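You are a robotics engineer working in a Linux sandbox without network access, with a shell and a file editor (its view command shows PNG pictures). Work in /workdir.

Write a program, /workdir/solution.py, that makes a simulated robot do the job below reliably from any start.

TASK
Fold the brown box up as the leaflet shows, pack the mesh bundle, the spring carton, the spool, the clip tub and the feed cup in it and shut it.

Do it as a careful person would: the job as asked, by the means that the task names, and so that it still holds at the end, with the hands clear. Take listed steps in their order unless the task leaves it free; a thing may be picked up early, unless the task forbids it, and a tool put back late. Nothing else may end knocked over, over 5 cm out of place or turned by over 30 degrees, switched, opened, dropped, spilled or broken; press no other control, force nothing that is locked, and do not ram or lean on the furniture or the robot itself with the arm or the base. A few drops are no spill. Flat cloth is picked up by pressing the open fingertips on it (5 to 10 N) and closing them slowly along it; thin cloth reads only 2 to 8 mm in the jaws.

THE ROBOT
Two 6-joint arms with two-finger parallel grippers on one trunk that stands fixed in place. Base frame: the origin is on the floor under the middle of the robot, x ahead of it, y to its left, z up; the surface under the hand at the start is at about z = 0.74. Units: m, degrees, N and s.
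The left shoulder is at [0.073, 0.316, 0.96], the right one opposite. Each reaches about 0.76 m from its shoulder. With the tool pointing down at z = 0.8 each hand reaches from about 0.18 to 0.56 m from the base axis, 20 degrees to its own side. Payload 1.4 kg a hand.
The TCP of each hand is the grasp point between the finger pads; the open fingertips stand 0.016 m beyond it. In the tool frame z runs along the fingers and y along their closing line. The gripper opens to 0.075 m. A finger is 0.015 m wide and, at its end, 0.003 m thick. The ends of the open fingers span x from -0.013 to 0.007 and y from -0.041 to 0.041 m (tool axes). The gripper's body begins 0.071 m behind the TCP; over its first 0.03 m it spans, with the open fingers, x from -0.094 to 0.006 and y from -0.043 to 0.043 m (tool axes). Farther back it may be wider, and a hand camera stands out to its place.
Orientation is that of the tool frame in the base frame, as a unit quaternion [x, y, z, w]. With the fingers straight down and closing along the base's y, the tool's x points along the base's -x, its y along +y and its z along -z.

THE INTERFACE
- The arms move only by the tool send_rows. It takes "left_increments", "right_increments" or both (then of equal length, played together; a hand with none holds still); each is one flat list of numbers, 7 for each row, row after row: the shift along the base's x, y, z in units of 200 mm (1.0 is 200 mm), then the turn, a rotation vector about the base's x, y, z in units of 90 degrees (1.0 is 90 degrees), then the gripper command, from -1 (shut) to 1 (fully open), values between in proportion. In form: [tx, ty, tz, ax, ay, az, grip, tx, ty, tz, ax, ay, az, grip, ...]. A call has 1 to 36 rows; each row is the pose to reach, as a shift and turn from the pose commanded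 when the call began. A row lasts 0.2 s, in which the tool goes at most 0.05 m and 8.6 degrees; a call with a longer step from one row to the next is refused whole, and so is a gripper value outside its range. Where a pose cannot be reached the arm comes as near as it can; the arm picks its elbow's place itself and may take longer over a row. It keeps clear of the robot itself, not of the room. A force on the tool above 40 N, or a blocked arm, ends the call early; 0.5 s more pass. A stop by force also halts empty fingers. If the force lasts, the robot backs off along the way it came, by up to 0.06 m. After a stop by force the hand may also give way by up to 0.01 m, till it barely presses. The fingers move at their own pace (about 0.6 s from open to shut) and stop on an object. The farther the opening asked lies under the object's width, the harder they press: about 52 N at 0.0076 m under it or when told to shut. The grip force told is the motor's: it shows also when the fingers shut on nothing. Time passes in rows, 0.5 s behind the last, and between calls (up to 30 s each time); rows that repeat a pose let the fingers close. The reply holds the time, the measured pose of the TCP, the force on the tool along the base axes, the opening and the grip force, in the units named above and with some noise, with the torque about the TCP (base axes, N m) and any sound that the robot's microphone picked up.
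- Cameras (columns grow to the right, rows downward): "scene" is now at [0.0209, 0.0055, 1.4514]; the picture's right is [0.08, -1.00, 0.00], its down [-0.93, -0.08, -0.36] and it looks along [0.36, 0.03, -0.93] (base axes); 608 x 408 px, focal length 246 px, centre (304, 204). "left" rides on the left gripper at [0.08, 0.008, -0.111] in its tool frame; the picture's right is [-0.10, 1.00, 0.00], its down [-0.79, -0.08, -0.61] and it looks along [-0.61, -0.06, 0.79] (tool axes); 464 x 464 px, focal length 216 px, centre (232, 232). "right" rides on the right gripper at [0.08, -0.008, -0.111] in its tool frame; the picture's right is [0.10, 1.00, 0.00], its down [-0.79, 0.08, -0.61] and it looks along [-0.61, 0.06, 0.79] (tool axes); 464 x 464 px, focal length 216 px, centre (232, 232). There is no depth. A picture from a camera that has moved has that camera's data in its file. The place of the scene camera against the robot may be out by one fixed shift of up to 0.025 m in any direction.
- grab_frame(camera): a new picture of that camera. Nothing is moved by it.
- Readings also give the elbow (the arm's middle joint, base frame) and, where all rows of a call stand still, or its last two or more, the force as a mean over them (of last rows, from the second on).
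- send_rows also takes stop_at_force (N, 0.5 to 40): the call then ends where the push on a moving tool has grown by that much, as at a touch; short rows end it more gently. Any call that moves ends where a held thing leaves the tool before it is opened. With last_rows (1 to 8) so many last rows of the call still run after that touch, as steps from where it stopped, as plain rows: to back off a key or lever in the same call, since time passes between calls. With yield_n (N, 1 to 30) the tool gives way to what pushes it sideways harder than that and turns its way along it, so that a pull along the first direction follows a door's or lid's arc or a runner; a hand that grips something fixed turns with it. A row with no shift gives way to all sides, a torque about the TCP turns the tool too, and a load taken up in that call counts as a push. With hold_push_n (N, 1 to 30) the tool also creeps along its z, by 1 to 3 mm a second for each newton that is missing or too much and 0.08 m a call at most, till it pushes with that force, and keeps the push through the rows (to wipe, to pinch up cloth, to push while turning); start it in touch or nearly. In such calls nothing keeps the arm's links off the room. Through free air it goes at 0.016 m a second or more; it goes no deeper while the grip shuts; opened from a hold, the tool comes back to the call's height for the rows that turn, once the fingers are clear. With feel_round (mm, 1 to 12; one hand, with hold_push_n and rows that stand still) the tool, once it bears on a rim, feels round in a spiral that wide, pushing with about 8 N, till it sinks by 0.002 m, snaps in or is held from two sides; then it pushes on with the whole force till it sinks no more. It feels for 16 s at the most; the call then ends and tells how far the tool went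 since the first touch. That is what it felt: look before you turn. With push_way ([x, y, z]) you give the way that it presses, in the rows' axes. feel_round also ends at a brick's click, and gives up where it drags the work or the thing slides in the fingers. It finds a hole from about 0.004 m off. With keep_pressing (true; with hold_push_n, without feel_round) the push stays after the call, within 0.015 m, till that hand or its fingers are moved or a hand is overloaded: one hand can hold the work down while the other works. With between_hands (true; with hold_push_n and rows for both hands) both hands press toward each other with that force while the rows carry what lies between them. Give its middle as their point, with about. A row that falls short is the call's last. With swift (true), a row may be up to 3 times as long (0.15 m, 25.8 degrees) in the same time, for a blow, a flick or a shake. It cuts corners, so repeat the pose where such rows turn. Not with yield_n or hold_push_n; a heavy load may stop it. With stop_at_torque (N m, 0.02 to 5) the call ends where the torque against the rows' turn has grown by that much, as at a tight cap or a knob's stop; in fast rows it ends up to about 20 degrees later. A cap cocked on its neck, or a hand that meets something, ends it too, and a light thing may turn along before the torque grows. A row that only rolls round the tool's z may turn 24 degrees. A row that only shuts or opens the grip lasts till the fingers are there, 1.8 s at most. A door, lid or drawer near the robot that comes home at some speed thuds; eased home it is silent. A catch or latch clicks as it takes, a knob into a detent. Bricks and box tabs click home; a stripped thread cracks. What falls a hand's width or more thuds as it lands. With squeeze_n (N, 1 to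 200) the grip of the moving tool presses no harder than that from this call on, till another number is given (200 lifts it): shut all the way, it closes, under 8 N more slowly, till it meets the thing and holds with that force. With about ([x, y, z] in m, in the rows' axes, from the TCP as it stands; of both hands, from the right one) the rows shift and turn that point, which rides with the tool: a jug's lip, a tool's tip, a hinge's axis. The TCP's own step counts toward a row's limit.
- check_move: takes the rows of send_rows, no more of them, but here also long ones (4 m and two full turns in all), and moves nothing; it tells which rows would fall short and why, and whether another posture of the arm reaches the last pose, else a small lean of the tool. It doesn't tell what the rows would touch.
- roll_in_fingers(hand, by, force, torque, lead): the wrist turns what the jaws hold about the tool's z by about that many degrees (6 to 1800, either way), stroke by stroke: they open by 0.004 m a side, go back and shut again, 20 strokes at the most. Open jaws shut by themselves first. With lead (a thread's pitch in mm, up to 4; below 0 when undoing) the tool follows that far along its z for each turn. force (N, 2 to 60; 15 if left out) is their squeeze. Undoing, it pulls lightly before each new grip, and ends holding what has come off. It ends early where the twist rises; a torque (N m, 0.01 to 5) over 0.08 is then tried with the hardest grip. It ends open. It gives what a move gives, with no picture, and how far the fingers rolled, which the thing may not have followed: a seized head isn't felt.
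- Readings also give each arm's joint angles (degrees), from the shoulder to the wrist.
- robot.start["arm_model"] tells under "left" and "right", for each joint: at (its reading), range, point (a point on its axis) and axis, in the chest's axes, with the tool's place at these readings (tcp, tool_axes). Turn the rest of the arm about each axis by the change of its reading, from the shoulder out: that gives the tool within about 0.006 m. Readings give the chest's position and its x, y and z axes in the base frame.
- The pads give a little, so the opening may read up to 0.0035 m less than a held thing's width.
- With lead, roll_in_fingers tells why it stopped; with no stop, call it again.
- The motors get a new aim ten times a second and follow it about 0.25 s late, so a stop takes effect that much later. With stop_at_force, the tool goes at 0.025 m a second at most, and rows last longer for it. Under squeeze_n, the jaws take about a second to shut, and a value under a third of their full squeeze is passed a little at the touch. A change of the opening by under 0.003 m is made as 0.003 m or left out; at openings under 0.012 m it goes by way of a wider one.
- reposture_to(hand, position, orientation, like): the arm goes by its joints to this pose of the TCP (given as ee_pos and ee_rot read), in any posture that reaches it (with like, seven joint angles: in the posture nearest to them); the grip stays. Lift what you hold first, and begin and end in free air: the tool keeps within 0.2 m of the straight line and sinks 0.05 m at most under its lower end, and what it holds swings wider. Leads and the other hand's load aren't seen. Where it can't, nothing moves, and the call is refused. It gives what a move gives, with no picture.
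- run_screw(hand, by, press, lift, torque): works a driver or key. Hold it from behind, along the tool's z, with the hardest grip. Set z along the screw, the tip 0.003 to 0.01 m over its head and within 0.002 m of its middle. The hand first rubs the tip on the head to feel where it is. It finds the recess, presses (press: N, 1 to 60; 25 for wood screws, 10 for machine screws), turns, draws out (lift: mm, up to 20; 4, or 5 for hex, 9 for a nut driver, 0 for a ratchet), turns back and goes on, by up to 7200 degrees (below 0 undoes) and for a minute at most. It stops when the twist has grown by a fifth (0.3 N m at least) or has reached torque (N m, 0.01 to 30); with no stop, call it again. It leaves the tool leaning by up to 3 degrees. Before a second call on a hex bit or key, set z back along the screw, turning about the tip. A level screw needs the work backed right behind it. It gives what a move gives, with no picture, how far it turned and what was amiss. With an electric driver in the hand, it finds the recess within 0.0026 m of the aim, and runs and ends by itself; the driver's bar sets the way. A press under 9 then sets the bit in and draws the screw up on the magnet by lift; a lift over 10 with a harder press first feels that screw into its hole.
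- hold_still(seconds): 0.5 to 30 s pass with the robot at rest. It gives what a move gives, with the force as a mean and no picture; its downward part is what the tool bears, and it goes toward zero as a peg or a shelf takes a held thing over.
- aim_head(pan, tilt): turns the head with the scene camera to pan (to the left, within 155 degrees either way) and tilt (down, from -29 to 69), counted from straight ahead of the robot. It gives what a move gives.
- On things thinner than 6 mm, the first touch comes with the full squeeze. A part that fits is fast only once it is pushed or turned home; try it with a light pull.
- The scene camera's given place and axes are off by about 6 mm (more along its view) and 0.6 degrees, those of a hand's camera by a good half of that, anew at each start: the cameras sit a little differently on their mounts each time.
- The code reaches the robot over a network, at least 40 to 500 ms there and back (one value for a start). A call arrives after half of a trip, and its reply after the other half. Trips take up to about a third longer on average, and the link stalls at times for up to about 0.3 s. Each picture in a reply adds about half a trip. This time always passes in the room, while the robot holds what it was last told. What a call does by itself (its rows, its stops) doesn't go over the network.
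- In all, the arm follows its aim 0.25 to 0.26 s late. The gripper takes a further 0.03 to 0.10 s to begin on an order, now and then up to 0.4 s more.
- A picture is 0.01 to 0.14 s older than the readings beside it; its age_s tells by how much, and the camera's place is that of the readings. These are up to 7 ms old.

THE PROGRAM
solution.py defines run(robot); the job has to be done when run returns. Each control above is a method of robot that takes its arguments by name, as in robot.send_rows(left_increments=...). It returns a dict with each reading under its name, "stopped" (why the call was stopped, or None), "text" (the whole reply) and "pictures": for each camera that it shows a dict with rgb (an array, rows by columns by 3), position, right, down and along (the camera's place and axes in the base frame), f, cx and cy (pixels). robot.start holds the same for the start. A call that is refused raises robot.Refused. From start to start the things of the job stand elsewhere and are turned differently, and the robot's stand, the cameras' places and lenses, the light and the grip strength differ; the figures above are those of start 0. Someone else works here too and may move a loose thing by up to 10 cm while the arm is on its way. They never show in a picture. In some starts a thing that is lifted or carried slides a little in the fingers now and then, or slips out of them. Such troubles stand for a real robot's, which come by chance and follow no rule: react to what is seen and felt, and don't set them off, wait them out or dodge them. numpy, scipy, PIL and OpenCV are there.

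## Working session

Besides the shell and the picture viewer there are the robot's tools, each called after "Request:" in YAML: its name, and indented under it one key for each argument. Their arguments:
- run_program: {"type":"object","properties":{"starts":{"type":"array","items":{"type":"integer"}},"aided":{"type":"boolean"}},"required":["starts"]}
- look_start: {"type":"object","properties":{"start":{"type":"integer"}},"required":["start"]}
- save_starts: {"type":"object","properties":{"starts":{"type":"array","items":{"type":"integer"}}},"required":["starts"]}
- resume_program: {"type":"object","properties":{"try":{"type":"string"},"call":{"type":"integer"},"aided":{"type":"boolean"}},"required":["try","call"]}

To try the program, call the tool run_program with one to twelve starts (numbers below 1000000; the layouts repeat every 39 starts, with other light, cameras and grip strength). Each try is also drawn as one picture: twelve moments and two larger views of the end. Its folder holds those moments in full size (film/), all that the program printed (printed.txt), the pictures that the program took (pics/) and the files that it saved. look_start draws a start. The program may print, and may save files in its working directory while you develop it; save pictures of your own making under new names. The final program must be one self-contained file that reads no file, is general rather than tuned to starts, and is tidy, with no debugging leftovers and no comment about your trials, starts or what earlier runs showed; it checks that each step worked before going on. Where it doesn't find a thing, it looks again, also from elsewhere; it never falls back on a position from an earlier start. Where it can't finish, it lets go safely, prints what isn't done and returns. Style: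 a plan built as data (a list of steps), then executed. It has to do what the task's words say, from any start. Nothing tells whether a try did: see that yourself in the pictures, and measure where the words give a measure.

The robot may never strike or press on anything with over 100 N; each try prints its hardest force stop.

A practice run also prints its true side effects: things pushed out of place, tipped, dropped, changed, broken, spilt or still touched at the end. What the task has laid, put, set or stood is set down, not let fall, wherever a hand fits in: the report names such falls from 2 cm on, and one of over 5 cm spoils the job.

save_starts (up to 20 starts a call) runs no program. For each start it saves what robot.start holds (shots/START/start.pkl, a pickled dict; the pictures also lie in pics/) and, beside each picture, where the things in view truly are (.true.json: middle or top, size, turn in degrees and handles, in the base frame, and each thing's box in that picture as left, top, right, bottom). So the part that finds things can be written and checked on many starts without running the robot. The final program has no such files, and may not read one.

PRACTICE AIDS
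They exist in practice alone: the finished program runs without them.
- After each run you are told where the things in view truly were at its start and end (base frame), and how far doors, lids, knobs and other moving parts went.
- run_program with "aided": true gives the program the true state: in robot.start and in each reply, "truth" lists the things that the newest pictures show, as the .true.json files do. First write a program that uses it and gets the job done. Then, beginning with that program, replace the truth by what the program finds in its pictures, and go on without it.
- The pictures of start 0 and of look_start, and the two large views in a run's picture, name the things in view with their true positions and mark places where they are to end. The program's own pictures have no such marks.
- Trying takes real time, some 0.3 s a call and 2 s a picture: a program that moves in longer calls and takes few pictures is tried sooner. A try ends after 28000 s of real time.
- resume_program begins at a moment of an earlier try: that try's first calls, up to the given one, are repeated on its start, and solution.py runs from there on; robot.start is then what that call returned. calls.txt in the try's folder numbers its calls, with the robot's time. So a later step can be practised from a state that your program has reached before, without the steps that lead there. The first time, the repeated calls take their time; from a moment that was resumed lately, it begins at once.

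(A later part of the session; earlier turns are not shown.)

View /workdir/runs/141_start244/film.png

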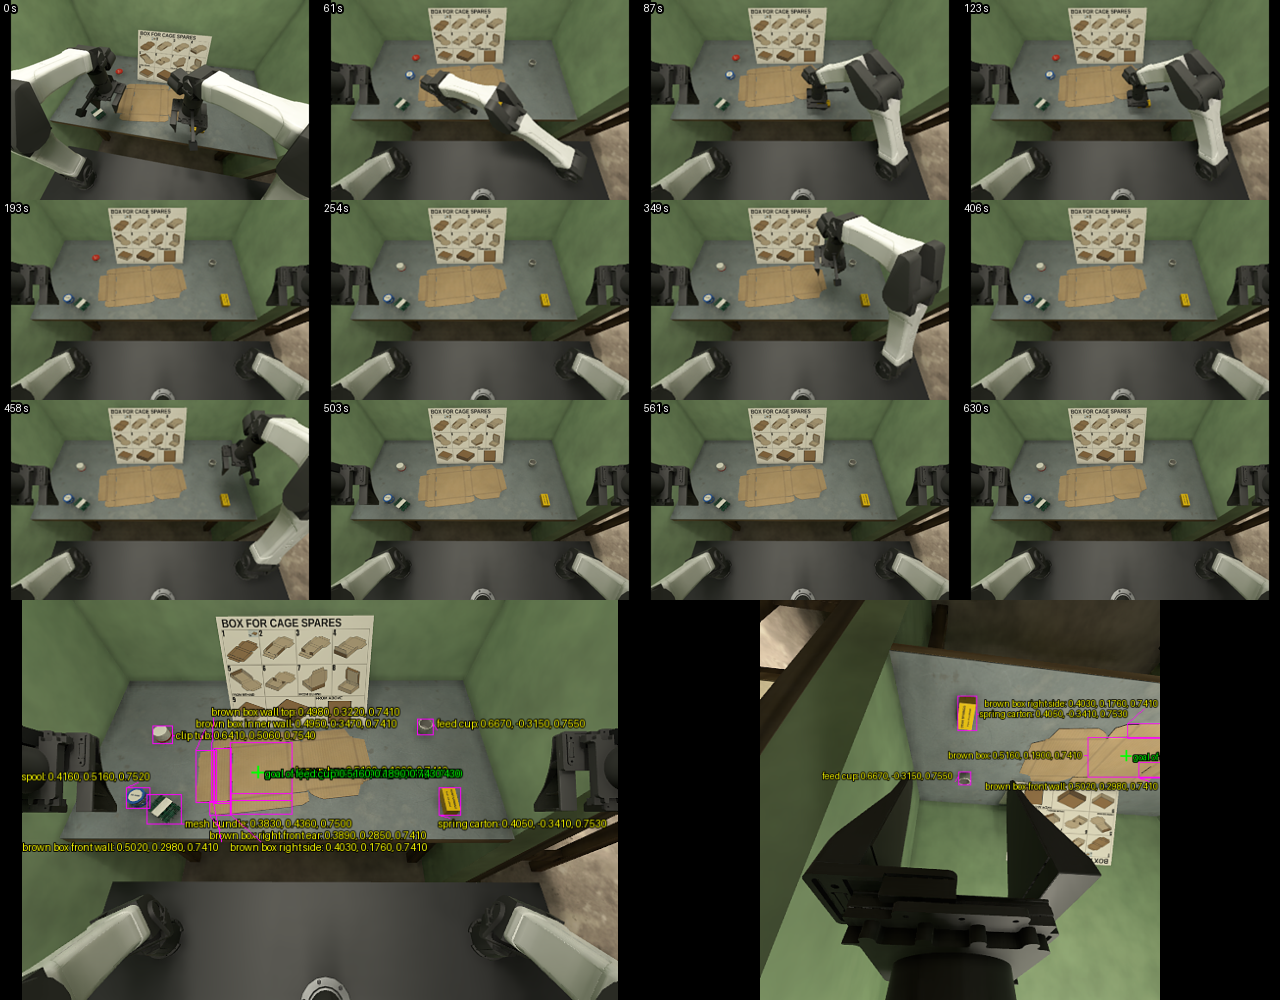

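```bash
cd /workdir; cat src/35_handle.py
```

```text
# ---------------------------------------------------------------- handling the things

SEEN = 0.66         # how well a thing must show to be believed
PAD = np.array([0, 0, 0.008])
VIEWS = [(0, 0, 0), (-0.05, 0.05, -0.02), (-0.05, -0.05, -0.02), (0, 0, 0)]      # shifts of the looking hand, against glare
BERTHS = {'mesh bundle': (-0.0385, -0.036), 'spring carton': (0.043, -0.036),       # from the middle of the box, base axes
          'spool': (0.0535, 0.036), 'clip tub': (-0.0035, 0.036), 'feed cup': (-0.057, 0.036)}


def find_things(rig, names=THINGS):
    """Look for these things from the head, and with the hands for those that it does not show."""
    park(rig, *HANDS)
    views = [('scene', None)] + [(h, pose([x, SIDE[h] * y + rig.middle, 0.94], rot(Y, -15) @ DOWN))
                                 for y in (0.42, 0.22) for x in (0.3, 0.45) for h in HANDS]
    missing = set(names)
    for camera, T in views:
        if T is not None:
            rig.travel(camera, T, 0.2)
        shot = rig.look(camera)
        for name in sorted(missing):
            place, shows = find_thing(rig, shot, THINGS[name], np.array([0.45, rig.middle]), 0.6)
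            if shows > SEEN:
                rig.places[name] = place
                missing.remove(name)
        if T is not None:
            park(rig, camera)
        if not missing:
            return
    raise Failed('not found: ' + ', '.join(sorted(missing)))


def survey(rig):
    park(rig, *HANDS)
    find_table(rig, rig.look('scene'))
    find_things(rig)


def floor_at(rig, place):
    return CARD if (abs(apply(inv(rig.box()), [*place[:2], TABLE])[:2]) < 0.085).all() else 0.0


def hand_at(place):
    return 'left' if place[1] > 0 else 'right'


def grasp_pose(rig, place, yaw, lean):
    """The hand round a thing, with its camera toward this yaw, leaning to the camera's side."""
    R = axes(-Z, [*polar(yaw), 0]) @ rot(Y, -lean)
    return pose(np.r_[place[:2], TABLE + floor_at(rig, place) + 0.014 + 0.00006 * abs(lean)] - R @ PAD, R)


def finger_room(rig, thing, T, opening):
    """How far the open fingers stay from the other things."""
    fingers = apply(T, [(x, s * (opening / 2 + 0.004), 0) for x in (0.007, -0.008, -0.02) for s in (1, -1)])[:, :2]
    rims = [np.float32(THINGS[name].outline(place)[:, :2]) for name, place in rig.places.items() if name != thing.name]
    return min([0.02] + [-cv2.pointPolygonTest(rim, tuple(point), True) - 0.004 for rim in rims for point in fingers])


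def best_grasp(rig, h, thing, place, leans=(0, 12, -12, 24, -24, 35, 44, 51), yaws=None):
    """The most upright grasp that leaves room: (ease, lean, yaw)."""
    if yaws is None:
        yaws = np.arange(0, 360, 15) if thing.round else np.degrees(place[2]) + np.array([0, 180])
    best = (-np.inf,)
    for lean in leans:
        for yaw in yaws:
            T = grasp_pose(rig, place, yaw, lean)
            path = [T, shifted(T, 0.06 * Z - 0.04 * T[:3, 2] * (lean > 30))]
            ease = min(10, rig.arm[h].room(path), 3 + 500 * rig.clearance(h, path),
                       1 + 1000 * finger_room(rig, thing, T, thing.width + 0.02))
            best = max(best, (ease - 0.01 * abs(rig.arm[h].posture(T)[0][5]), lean, yaw))
        if best[0] > 2:
            break
    return best


def pick(rig, h, thing, height, leans):
    """Look at a thing from near and take it. Tells the lean of the grasp, and the hand's pose relative to the thing."""
    place, boxed = rig.places[thing.name], floor_at(rig, rig.places[thing.name]) > 0
    yaws = np.degrees(rig.state[BOX][2]) + np.array([0, 180]) if boxed and thing.round else None
    opening = min(0.075, thing.width + (0.012 if boxed else 0.026))
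    for view in VIEWS:
        ease, lean, yaw = best_grasp(rig, h, thing, place, leans, yaws)
        if ease < -8:
            raise Failed('no way to take the ' + thing.name)
        T = grasp_pose(rig, place, yaw, lean)
        over = 0.065 * Z - 0.04 * T[:3, 2] * (lean > 30)
        aside = shifted(T, over + T[:3, :3] @ view)
        rig.travel(h, aside if rig.ease(h, [aside]) > 0 else shifted(T, over), height, 0.075)
        seen, shows = find_thing(rig, rig.look(h), thing, place, 0.13, floor_at(rig, place))
        if shows < SEEN:
            find_things(rig, [thing.name])
            seen = rig.places[thing.name]
        turned = (seen[2] - place[2] + np.pi / 2) % np.pi - np.pi / 2
        near = shows >= SEEN and np.linalg.norm(seen[:2] - place[:2]) < 0.02 and abs(turned) < 0.3
        place = rig.places[thing.name] = seen
        if near:
            break
    else:
        raise Failed('the %s is not to be made out' % thing.name)
    yaw += np.degrees(turned)
    T = grasp_pose(rig, place, yaw, lean)
    rig.go(h, *[shifted(T, over)] * any(view), shifted(T, 0.04 * Z), T, grip=opening, step=0.012)
    rig.settle(h, 0.002)
    rig.go(h, T, grip=0.0, squeeze_n=thing.squeeze, rest=11)
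    hold = inv(flat_pose([*place[:2], np.radians(yaw)])) @ shifted(rig.tool(h), -floor_at(rig, place) * Z)
    hold[1, 3] = 0
    if not holds(rig, h, thing):
        release(rig, h, 0.075)
        raise Failed('the %s is not in the fingers' % thing.name)
    return lean, hold


def holds(rig, h, thing):
    return -0.009 < rig.width(h) - thing.width < 0.006 and rig.reply[h + '_grasp_force'] > 3


def release(rig, h, opening):
    T = rig.goal[h]
    rig.go(h, T, grip=opening, rest=2, squeeze_n=200, loose=True)
    rig.go(h, shifted(T, 0.045 * Z), shifted(T, 0.075 * Z), grip=[opening, 0.075], step=0.012, loose=True)


def carry(rig, h, thing, hold, place, height):
    rig.travel(h, shifted(flat_pose(place) @ hold, 0.06 * Z), height, step=0.03)
    if not holds(rig, h, thing):
        rig.go(h, rig.goal[h], grip=0.075, squeeze_n=200, loose=True)
        find_things(rig, [thing.name])
        raise Failed('the %s slipped out' % thing.name)


def set_down(rig, h, thing, hold, place):
    T = shifted(flat_pose(place) @ hold, floor_at(rig, place) * Z)
    rig.go(h, shifted(T, 0.048 * Z), step=0.012, loose=True)
    rig.settle(h, 0.0015)
    rig.go(h, shifted(T, 0.01 * Z), T, push=[np.zeros(3), -2 * Z], step=0.008, loose=True)
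    rig.go(h, rig.tool(h), rest=0, loose=True)
    release(rig, h, thing.width + 0.009)
    seen, shows = find_thing(rig, rig.look(h), thing, place, 0.06, floor_at(rig, place))
    rig.places[thing.name] = seen
    if shows < SEEN:
        find_things(rig, [thing.name])


def in_the_way(rig, thing, place, margin=0.0):
    """Whether a thing would be in the way of the blank or the hands."""
    work, rim = work_place(rig), thing.outline(place)
    zones = [(p, 0.15, -0.19, 0.34) for p in way_to(rig, work)] + [(work, 0.17, -0.245, 0.44), (packing_place(rig), 0.17, -0.2, 0.29)]
    for zone, side, front, back in zones:
        x, y, _ = apply(inv(flat_pose(zone)), rim).T
        if ((abs(x) < side + margin) & (y > front - margin) & (y < back + margin)).any():
            return True
    return False


def spare_spot(rig, h, thing, leans):
    """A free spot at the side, from which the thing can be taken with the hand upright."""
    points, _, bare = bare_table(rig, rig.look('scene'))
    free = cv2.distanceTransform((bare & (points[..., 0] > max(0.2, rig.edge))).astype('u1'), cv2.DIST_L2, 5) * 0.004
    spots = points[::3, ::3][(free[::3, ::3] > thing.radius + 0.008) & (SIDE[h] * points[::3, ::3, 1] > 0.25)][:, :2]
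    for name, place in rig.places.items():
        if name != thing.name:
            spots = spots[np.linalg.norm(spots - place[:2], axis=1) > thing.radius + THINGS[name].radius + 0.015]
    for spot in sorted(spots, key=lambda spot: np.linalg.norm((spot - [0.42, 0.38 * SIDE[h] + 0.25 * rig.middle]) * [0.6, 1])):
        place = np.r_[spot, np.pi]
        if not in_the_way(rig, thing, place, 0.008) and all(best_grasp(rig, h, thing, place, [lean], [180])[0] > 4 for lean in leans):
            return place
    raise Failed('no spot for the ' + thing.name)


def is_ready(rig, name, leans):
    thing, place = THINGS[name], rig.places[name]
    return (best_grasp(rig, hand_at(place), thing, place, leans)[0] > 1
            and (rig.angle('back wall') > 15 or not in_the_way(rig, thing, place)))


def rake(rig, h, thing):
    """Draw a thing that is too far off to be grasped nearer. The fingers lie nearly flat on its top, where they hold
    best, and beyond its middle, so that it does not tip."""
    def way(lean, swing, side):
        top = np.r_[rig.places[thing.name][:2], TABLE + thing.height]
        out = unit((top - rig.arm[h].points[0]) * [1, 1, 0])
        across = rot(Z, swing) @ np.cross(Z, out)
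        R = rot(across, -lean) @ axes(-Z, side * across)
        return [tool_at(top + 0.3 * thing.width * out + shift, R)
                for shift in (0.04 * Z - 0.06 * out, 0.015 * Z, 0 * Z, -0.08 * out, 0.05 * Z - 0.13 * out)]
    best = max([(lean, swing, side) for lean in (62, 56) for swing in (0, 15, -15, 30, -30) for side in (1, -1)],
               key=lambda choice: rig.ease(h, way(*choice)))
    rig.travel(h, way(*best)[0], 0.1, 0.075)
    seen, shows = find_thing(rig, rig.look(h), thing, rig.places[thing.name], 0.13)
    if shows > SEEN:
        rig.places[thing.name] = seen
    _, over, on, near, away = way(*best)
    rig.go(h, over, grip=0.0, step=0.012, rest=2)
    rig.settle(h, 0.002)
    rig.go(h, on, on, near, push=[np.zeros(3), -5 * Z, -5 * Z], step=0.008, rest=2)
    rig.go(h, near, shifted(near, 0.015 * Z), away, step=0.012)
    find_things(rig, [thing.name])


def put_aside(rig, name, leans=(0,)):
    """Move a thing that is in the way, or awkward to take at these leans, to a spot at the side."""
    if is_ready(rig, name, leans):
        return
    thing, h = THINGS[name], hand_at(rig.places[name])
    park(rig, *HANDS)
    for _ in range(3):
        ease, lean, _ = best_grasp(rig, h, thing, rig.places[name])
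        if ease > 0 or np.linalg.norm(rig.places[name][:2] - rig.arm[h].points[0][:2]) < 0.5:
            break
        rake(rig, h, thing)
    spot = spare_spot(rig, h, thing, {0, lean, *leans})
    _, hold = pick(rig, h, thing, headroom(rig), [lean])
    carry(rig, h, thing, hold, spot, headroom(rig))
    set_down(rig, h, thing, hold, spot)
    if not is_ready(rig, name, leans):
        raise Failed('the %s is still in the way' % name)


def berth(rig, name):
    """Where a thing goes in the box."""
    box = rig.box()
    way = np.sign(box[0, 0])
    return np.r_[apply(box, [way * BERTHS[name][0], way * BERTHS[name][1] + 0.0035, 0])[:2], rig.state[BOX][2] + np.pi * (way > 0)]


def is_packed(rig, name):
    rim = apply(inv(rig.box()), THINGS[name].outline(rig.places[name]))
    miss = abs(rig.places[name] - berth(rig, name))
    return abs(rim[:, 0]).max() < 0.0835 and -0.072 < rim[:, 1].min() and rim[:, 1].max() < 0.08 and miss[0] < 0.006 and miss[1] < 0.01


def pack(rig, name):
    def ease(lean):
        T = grasp_pose(rig, berth(rig, name), 180, lean)
        return min(12, rig.arm[h].room([T, shifted(T, 0.08 * Z)])) - 0.01 * lean
    thing, h = THINGS[name], 'right' if name in ('spring carton', 'feed cup') else 'left'
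    park(rig, OTHER[h])
    height = headroom(rig) + 0.01 if h == hand_for(rig, 1) else 0.09
    lean = max((0, 10, 20), key=ease)
    if not floor_at(rig, rig.places[name]):
        put_aside(rig, name, [lean])
    _, hold = pick(rig, h, thing, height, [lean])
    carry(rig, h, thing, hold, berth(rig, name), height)
    observe(rig, h)
    set_down(rig, h, thing, hold, berth(rig, name))
    if not is_packed(rig, name):
        raise Failed('the %s is not in its place' % name)
```

```bash
cd /workdir; cut -c1-260 runs/141_start244/calls.txt | sed -n 100,130p; ls runs/141_start244/pics | grep png | tr '\n' ' '; cat src/25_things.py; cat src/70_plan.py
```

```text
100 231.1 s send_rows
101 232.1 s send_rows
102 233.2 s reposture_to
103 235.6 s send_rows
104 236.0 s grab_frame
105 238.7 s send_rows
106 242.6 s send_rows
107 242.9 s grab_frame
108 247.0 s send_rows
109 250.3 s send_rows
110 250.7 s grab_frame
111 254.2 s send_rows
112 256.6 s send_rows
113 257.0 s grab_frame
114 259.7 s send_rows
115 263.6 s send_rows
116 263.9 s grab_frame
117 268.0 s send_rows
118 271.3 s send_rows
119 271.6 s grab_frame
120 275.1 s send_rows
121 279.4 s send_rows
122 279.8 s grab_frame
123 284.3 s send_rows
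124 284.6 s grab_frame
125 285.3 s grab_frame
126 290.2 s send_rows
127 290.6 s grab_frame
128 295.5 s send_rows
129 295.8 s grab_frame
130 298.9 s send_rows
000_left.png 000_right.png 000_scene.png 003_scene.png 004_left.png 009_left.png 011_left.png 014_left.png 017_left.png 019_left.png 022_right.png 027_right.png 029_right.png 032_right.png 035_right.png 037_right.png 040_scene.png 041_scene.png 042_scene.png 045_right.png 061_scene.png 062_scene.png 063_scene.png 066_right.png 079_right.png 081_scene.png 086_left.png 089_left.png 103_left.png 106_scene.png 108_left.png 121_scene.png 123_left.png 128_right.png 132_left.png 135_right.png 139_left.png 142_right.png 146_left.png 149_right.png 152_scene.png 153_scene.png 155_left.png 157_scene.png 159_left.png 162_right.png 166_left.png 169_right.png 172_left.png 176_right.png 179_left.png 183_right.png 185_scene.png 186_scene.png 188_left.png 190_scene.png 192_left.png 195_right.png 198_left.png 202_right.png 205_left.png 208_right.png 212_left.png 215_right.png 217_scene.png 218_scene.png 220_left.png 222_scene.png 224_left.png 227_right.png 230_left.png 234_right.png 237_left.png 240_right.png 243_left.png 247_right.png 249_scene.png 250_scene.png 252_left.png 254_scene.png 256_left.png 259_right.png 262_left.png 265_right.png 269_left.png 272_right.png 275_left.png 278_right.png 281_scene.png 282_scene.png 284_left.png 286_scene.png 288_left.png 291_right.png 294_left.png 297_right.png 300_left.png 304_right.png 307_left.png 310_right.png 

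# ---------------------------------------------------------------- seeing the things and the table

class Thing:
    """One of the things to pack. Sizes in millimetres; tint tells its colour from (red, green, blue),
    that colour reaches so deep down from its top, and label is the share of its top that is white."""

    def __init__(self, name, size, squeeze, tint=None, deep=0, label=None):
        self.name, self.squeeze, self.tint, self.deep, self.label = name, squeeze, tint, deep * MM, label
        self.length, self.width, self.height = np.multiply(size, MM)
        self.round = self.length == self.width
        self.radius = self.length / 2 if self.round else np.hypot(self.length, self.width) / 2

    def outline(self, place, share=1):
        """Its rim on the table when it stands at (x, y, yaw)."""
        rim = polar(np.arange(0, 360, 15)).T if self.round else np.array([(1, 1), (-1, 1), (-1, -1), (1, -1)])
        return apply(flat_pose(place), np.c_[rim * [self.length / 2, self.width / 2] * share, np.zeros(len(rim))])


THINGS = {thing.name: thing for thing in (
    Thing('mesh bundle', (79, 54, 21), 14, lambda r, g, b: (r < 0.84 * g) & (b < 0.96 * g) & (b > r) & (g < 0.85), 14, (0.28, 1)),
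    Thing('spring carton', (70, 36, 26), 14,
          lambda r, g, b: (b < np.where(g > 1.15, 0.68, 0.45) * g) & (r > g) & (r - g < 0.7 * (g - b)), 26),
    Thing('spool', (50, 50, 24), 16, lambda r, g, b: (r < 0.78 * b) & (g < 0.88 * b), 24, 0.72),
    Thing('clip tub', (49, 49, 29), 14, lambda r, g, b: g < 0.46 * r, 6),
    Thing('feed cup', (42, 42, 30), 12))}


def pattern(points, margin):
    """A template in cells of a millimetre: the shape round these points, less a margin outside it."""
    inside = np.zeros((131, 131), 'u1')
    cv2.fillConvexPoly(inside, cv2.convexHull(np.round((points[:, 1::-1] / MM + 65) * 16).astype('i4')), 1, shift=4)
    signed = 2.0 * inside - cv2.dilate(inside, np.ones((2 * margin + 1,) * 2))
    return cv2.GaussianBlur(signed.astype('f4'), (0, 0), 2) / float(inside.sum())


def find_rim(thing, colour, cell):
    """How well a thin pale ring of the thing's size shows round each cell."""
    blue = cv2.GaussianBlur(np.log(np.nan_to_num(colour[..., 2], nan=1)), (0, 0), 0.0012 / cell)
    pale = (abs(warmth_of(colour)) < 0.17) & (colour[..., 2] > 0.7)

    def at(image, radius, way):
        return np.roll(image, -np.round(radius * way / cell).astype(int), (0, 1))
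    radius = thing.radius - 0.0015
    return np.mean([np.clip(at(blue, radius, way) - np.maximum(at(blue, radius - 0.006, way), at(blue, radius + 0.006, way)), -0.05, 0.15)
                    * at(pale, radius, way) for way in polar(np.arange(0, 360, 15)).T], 0) / 0.053


def find_thing(rig, shot, thing, centre, reach, floor=0.0):
    """Where (x, y, yaw) a thing stands within reach of a point, and how well it shows there (about 1 when plainly)."""
    camera, cell = rig.camera(shot), 0.002 if reach > 0.15 else 0.001
    points, colour = shot.plan_view(camera, centre, reach + 0.07, cell, floor + thing.height)
    allowed = (abs(points[..., :2] - centre[:2]).max(-1) <= reach) & (points[..., 0] > rig.edge)
    if thing.tint is None:
        score = cv2.GaussianBlur(find_rim(thing, colour, cell), (0, 0), 1) * allowed
        return np.r_[points.reshape(-1, 3)[score.argmax(), :2], 0], score.max()
    tinted = thing.tint(*np.moveaxis(colour, -1, 0)).astype('f4')
    near = points.reshape(-1, 3)[(cv2.blur(tinted, (round(thing.length / cell),) * 2) * allowed).argmax()]
    if reach > 0.15:
        return find_thing(rig, shot, thing, near, 0.03, floor)
    tinted = cv2.morphologyEx(tinted, cv2.MORPH_CLOSE, np.ones((11, 11)))
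    pale = np.nan_to_num(colour.min(2), nan=0.5)
    white = np.clip((pale / cv2.blur(pale, (61, 61)) - 1.1) / 0.3, 0, 1)
    row, column = np.round((near - points[0, 0])[:2] / cell).astype(int)
    part, best = (slice(max(0, row - 85), row + 86), slice(max(0, column - 85), column + 86)), (0, np.r_[near[:2], 0])
    for yaw in np.radians([0] if thing.round else np.arange(0, 180, 3)):
        top = thing.outline([*near[:2], yaw]) + (floor + thing.height) * Z
        foot = top + (camera[:3, 3] - top + thing.deep * Z) * thing.deep / (camera[2, 3] - top[0, 2] + thing.deep)
        score = cv2.matchTemplate(tinted[part], pattern(np.vstack([top, foot]) - near, 12), cv2.TM_CCORR)
        if thing.label:
            label = cv2.matchTemplate(white[part], pattern(thing.outline([0, 0, yaw], thing.label), 5), cv2.TM_CCORR)
            score = np.clip(score, 0, 0.3) * (1 + 2 * label) + 0.2 * score
        if score.max() > best[0]:
            best = score.max(), np.r_[points[part][65:, 65:][np.unravel_index(score.argmax(), score.shape)][:2], yaw]
    return best[1], best[0] / 0.7


def bare_table(rig, shot):
    """A plan view of the table: its points, their colours, and which of them show the bare top."""
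    points, colour = shot.plan_view(rig.camera(shot), (0.45, 0), 0.78, 0.004)
    return points, colour, (np.ptp(colour, axis=2) < 0.13 * colour.mean(2)) & (abs(colour.mean(2) - 1) < 0.38)


def find_table(rig, shot):
    """Find the table's ends, its front edge and the foot of the leaflet."""
    points, colour, bare = bare_table(rig, shot)
    x, y = points[:, 0, 0], points[0, :, 1]
    green = np.clip((colour[..., 1] / colour[..., ::2].max(2) - 1.08) / 0.03, -1, 1)
    green = np.nan_to_num(green * (colour.mean(2) > 0.3) * ~shot.hides(rig.camera(shot), points))[(x > 0.33) & (x < 0.74)].mean(0)
    rise, cells = np.convolve(green, np.r_[np.ones(8), -np.ones(8)], 'same'), round(2 * HALF_TABLE / (y[1] - y[0]))
    rig.middle = y[np.argmax(rise[cells:] - rise[:-cells])] + HALF_TABLE
    top = (bare | (warmth_of(colour) > 0.13) & (colour.mean(2) > 0.9))[:, abs(y - rig.middle) < 0.45].mean(1)
    rig.edge = x[np.argmax((np.convolve(top > 0.6 * top.max(), np.ones(10))[9:] == 10) & (x > 0.2))]
    white = (colour.min(2) > 1.3) & ~shot.hides(rig.camera(shot), points) & (x > rig.edge + 0.24)[:, None] & (abs(y) < 0.48)
    white = cv2.morphologyEx(white.astype('u1'), cv2.MORPH_OPEN, np.ones((1, 12)))
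    first = np.argmax(white.sum(1) > 35)
    if not first:
        raise Failed('the leaflet is not in view')
    low = white[max(0, first - 12):first + 14]
    across, foot = y[low.any(0)], x[max(0, first - 12) + low.argmax(0)][low.any(0)]
    line = cv2.fitLine(np.float32([across, foot]).T, cv2.DIST_L1, 0, 1e-4, 1e-4).ravel()
    skew, across = line[1] / line[0], across[abs(foot - line[3] - (across - line[2]) * line[1] / line[0]) < 0.01]
    rig.leaflet = np.array([line[3] - skew * line[2] - 0.005, skew, min(across[0], across[-1] - 0.42), max(across[-1], across[0] + 0.42)])


# ---------------------------------------------------------------- the plan

PLAN = [
    ('find the blank', find_blank),
    *[('calibrate the %s hand' % h, calibrate, h) for h in HANDS],
    ('survey the table', survey),
    *[('get the %s out of the way' % name, put_aside, name) for name in THINGS],
    ('square the blank', slide_box, work_place),
    ('start the inner wall\'s crease', break_inner_crease),
    *[('fold the %s up' % name, fold_panel, name, 83, 153) for name in ('far side', 'near side')],
    ('square the blank', slide_box, work_place),
    ('turn the front ears in', fold_ears, 'front', 77, 160, 0.008),
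    ('crease the inner wall', crease_inner_wall),
    *[('straighten the %s' % name, straighten_side, name) for name in ('far side', 'near side')],
    ('raise the front wall', raise_front),
    ('roll the inner wall over and lock its tabs', lock_front),
    ('square the box', slide_box, work_place),
    ('turn the back ears in', fold_ears, 'back', 85, 165, 0.026),
    *[('fold the %s' % name, fold_panel, name, 86, 165) for name in ('far lid wing', 'near lid wing')],
    ('fold the lid flap', fold_panel, 'lid flap', 60, 128),
    ('raise the back wall', raise_back),
    ('bring the box between the hands', slide_box, packing_place),
    *[('pack the %s' % name, pack, name) for name in BERTHS],
    ('shut the lid', shut_lid)]
TRIES = 6


def let_go(rig):
    """Free both hands from whatever they touch and take them out of the way."""
    for h in sorted(HANDS, key=lambda h: rig.push[h].any()) * 2:
        with contextlib.suppress(Failed, rig.robot.Refused):
            if rig.goal[h][2, 3] < TABLE + 0.09:
                opening = min(0.075, rig.width(h) + 0.03) if rig.width(h) > 0.0015 or not rig.push[h].any() else 0.0
                rig.go(h, rig.goal[h], grip=opening, push=rig.push[h], squeeze_n=200, rest=3, loose=True)
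                rig.go(h, rig.goal[h], shifted(rig.goal[h], 0.06 * Z), step=0.012, loose=True)
            park(rig, h)


def execute(rig, plan):
    for k, (text, action, *arguments) in enumerate(plan):
        for attempt in range(TRIES):
            try:
                if attempt:
                    let_go(rig)
                    if rig.places:
                        observe(rig, 'scene', *LID_LOOSE * ('lid' in rig.worked))
                action(rig, *arguments)
                break
            except (Failed, rig.robot.Refused) as trouble:
                print('%s: %s' % (text, trouble))
        else:
            let_go(rig)
            print('Not done: ' + '; '.join(step[0] for step in plan[k:]))
            return


def run(robot):
    execute(Rig(robot), PLAN)
```

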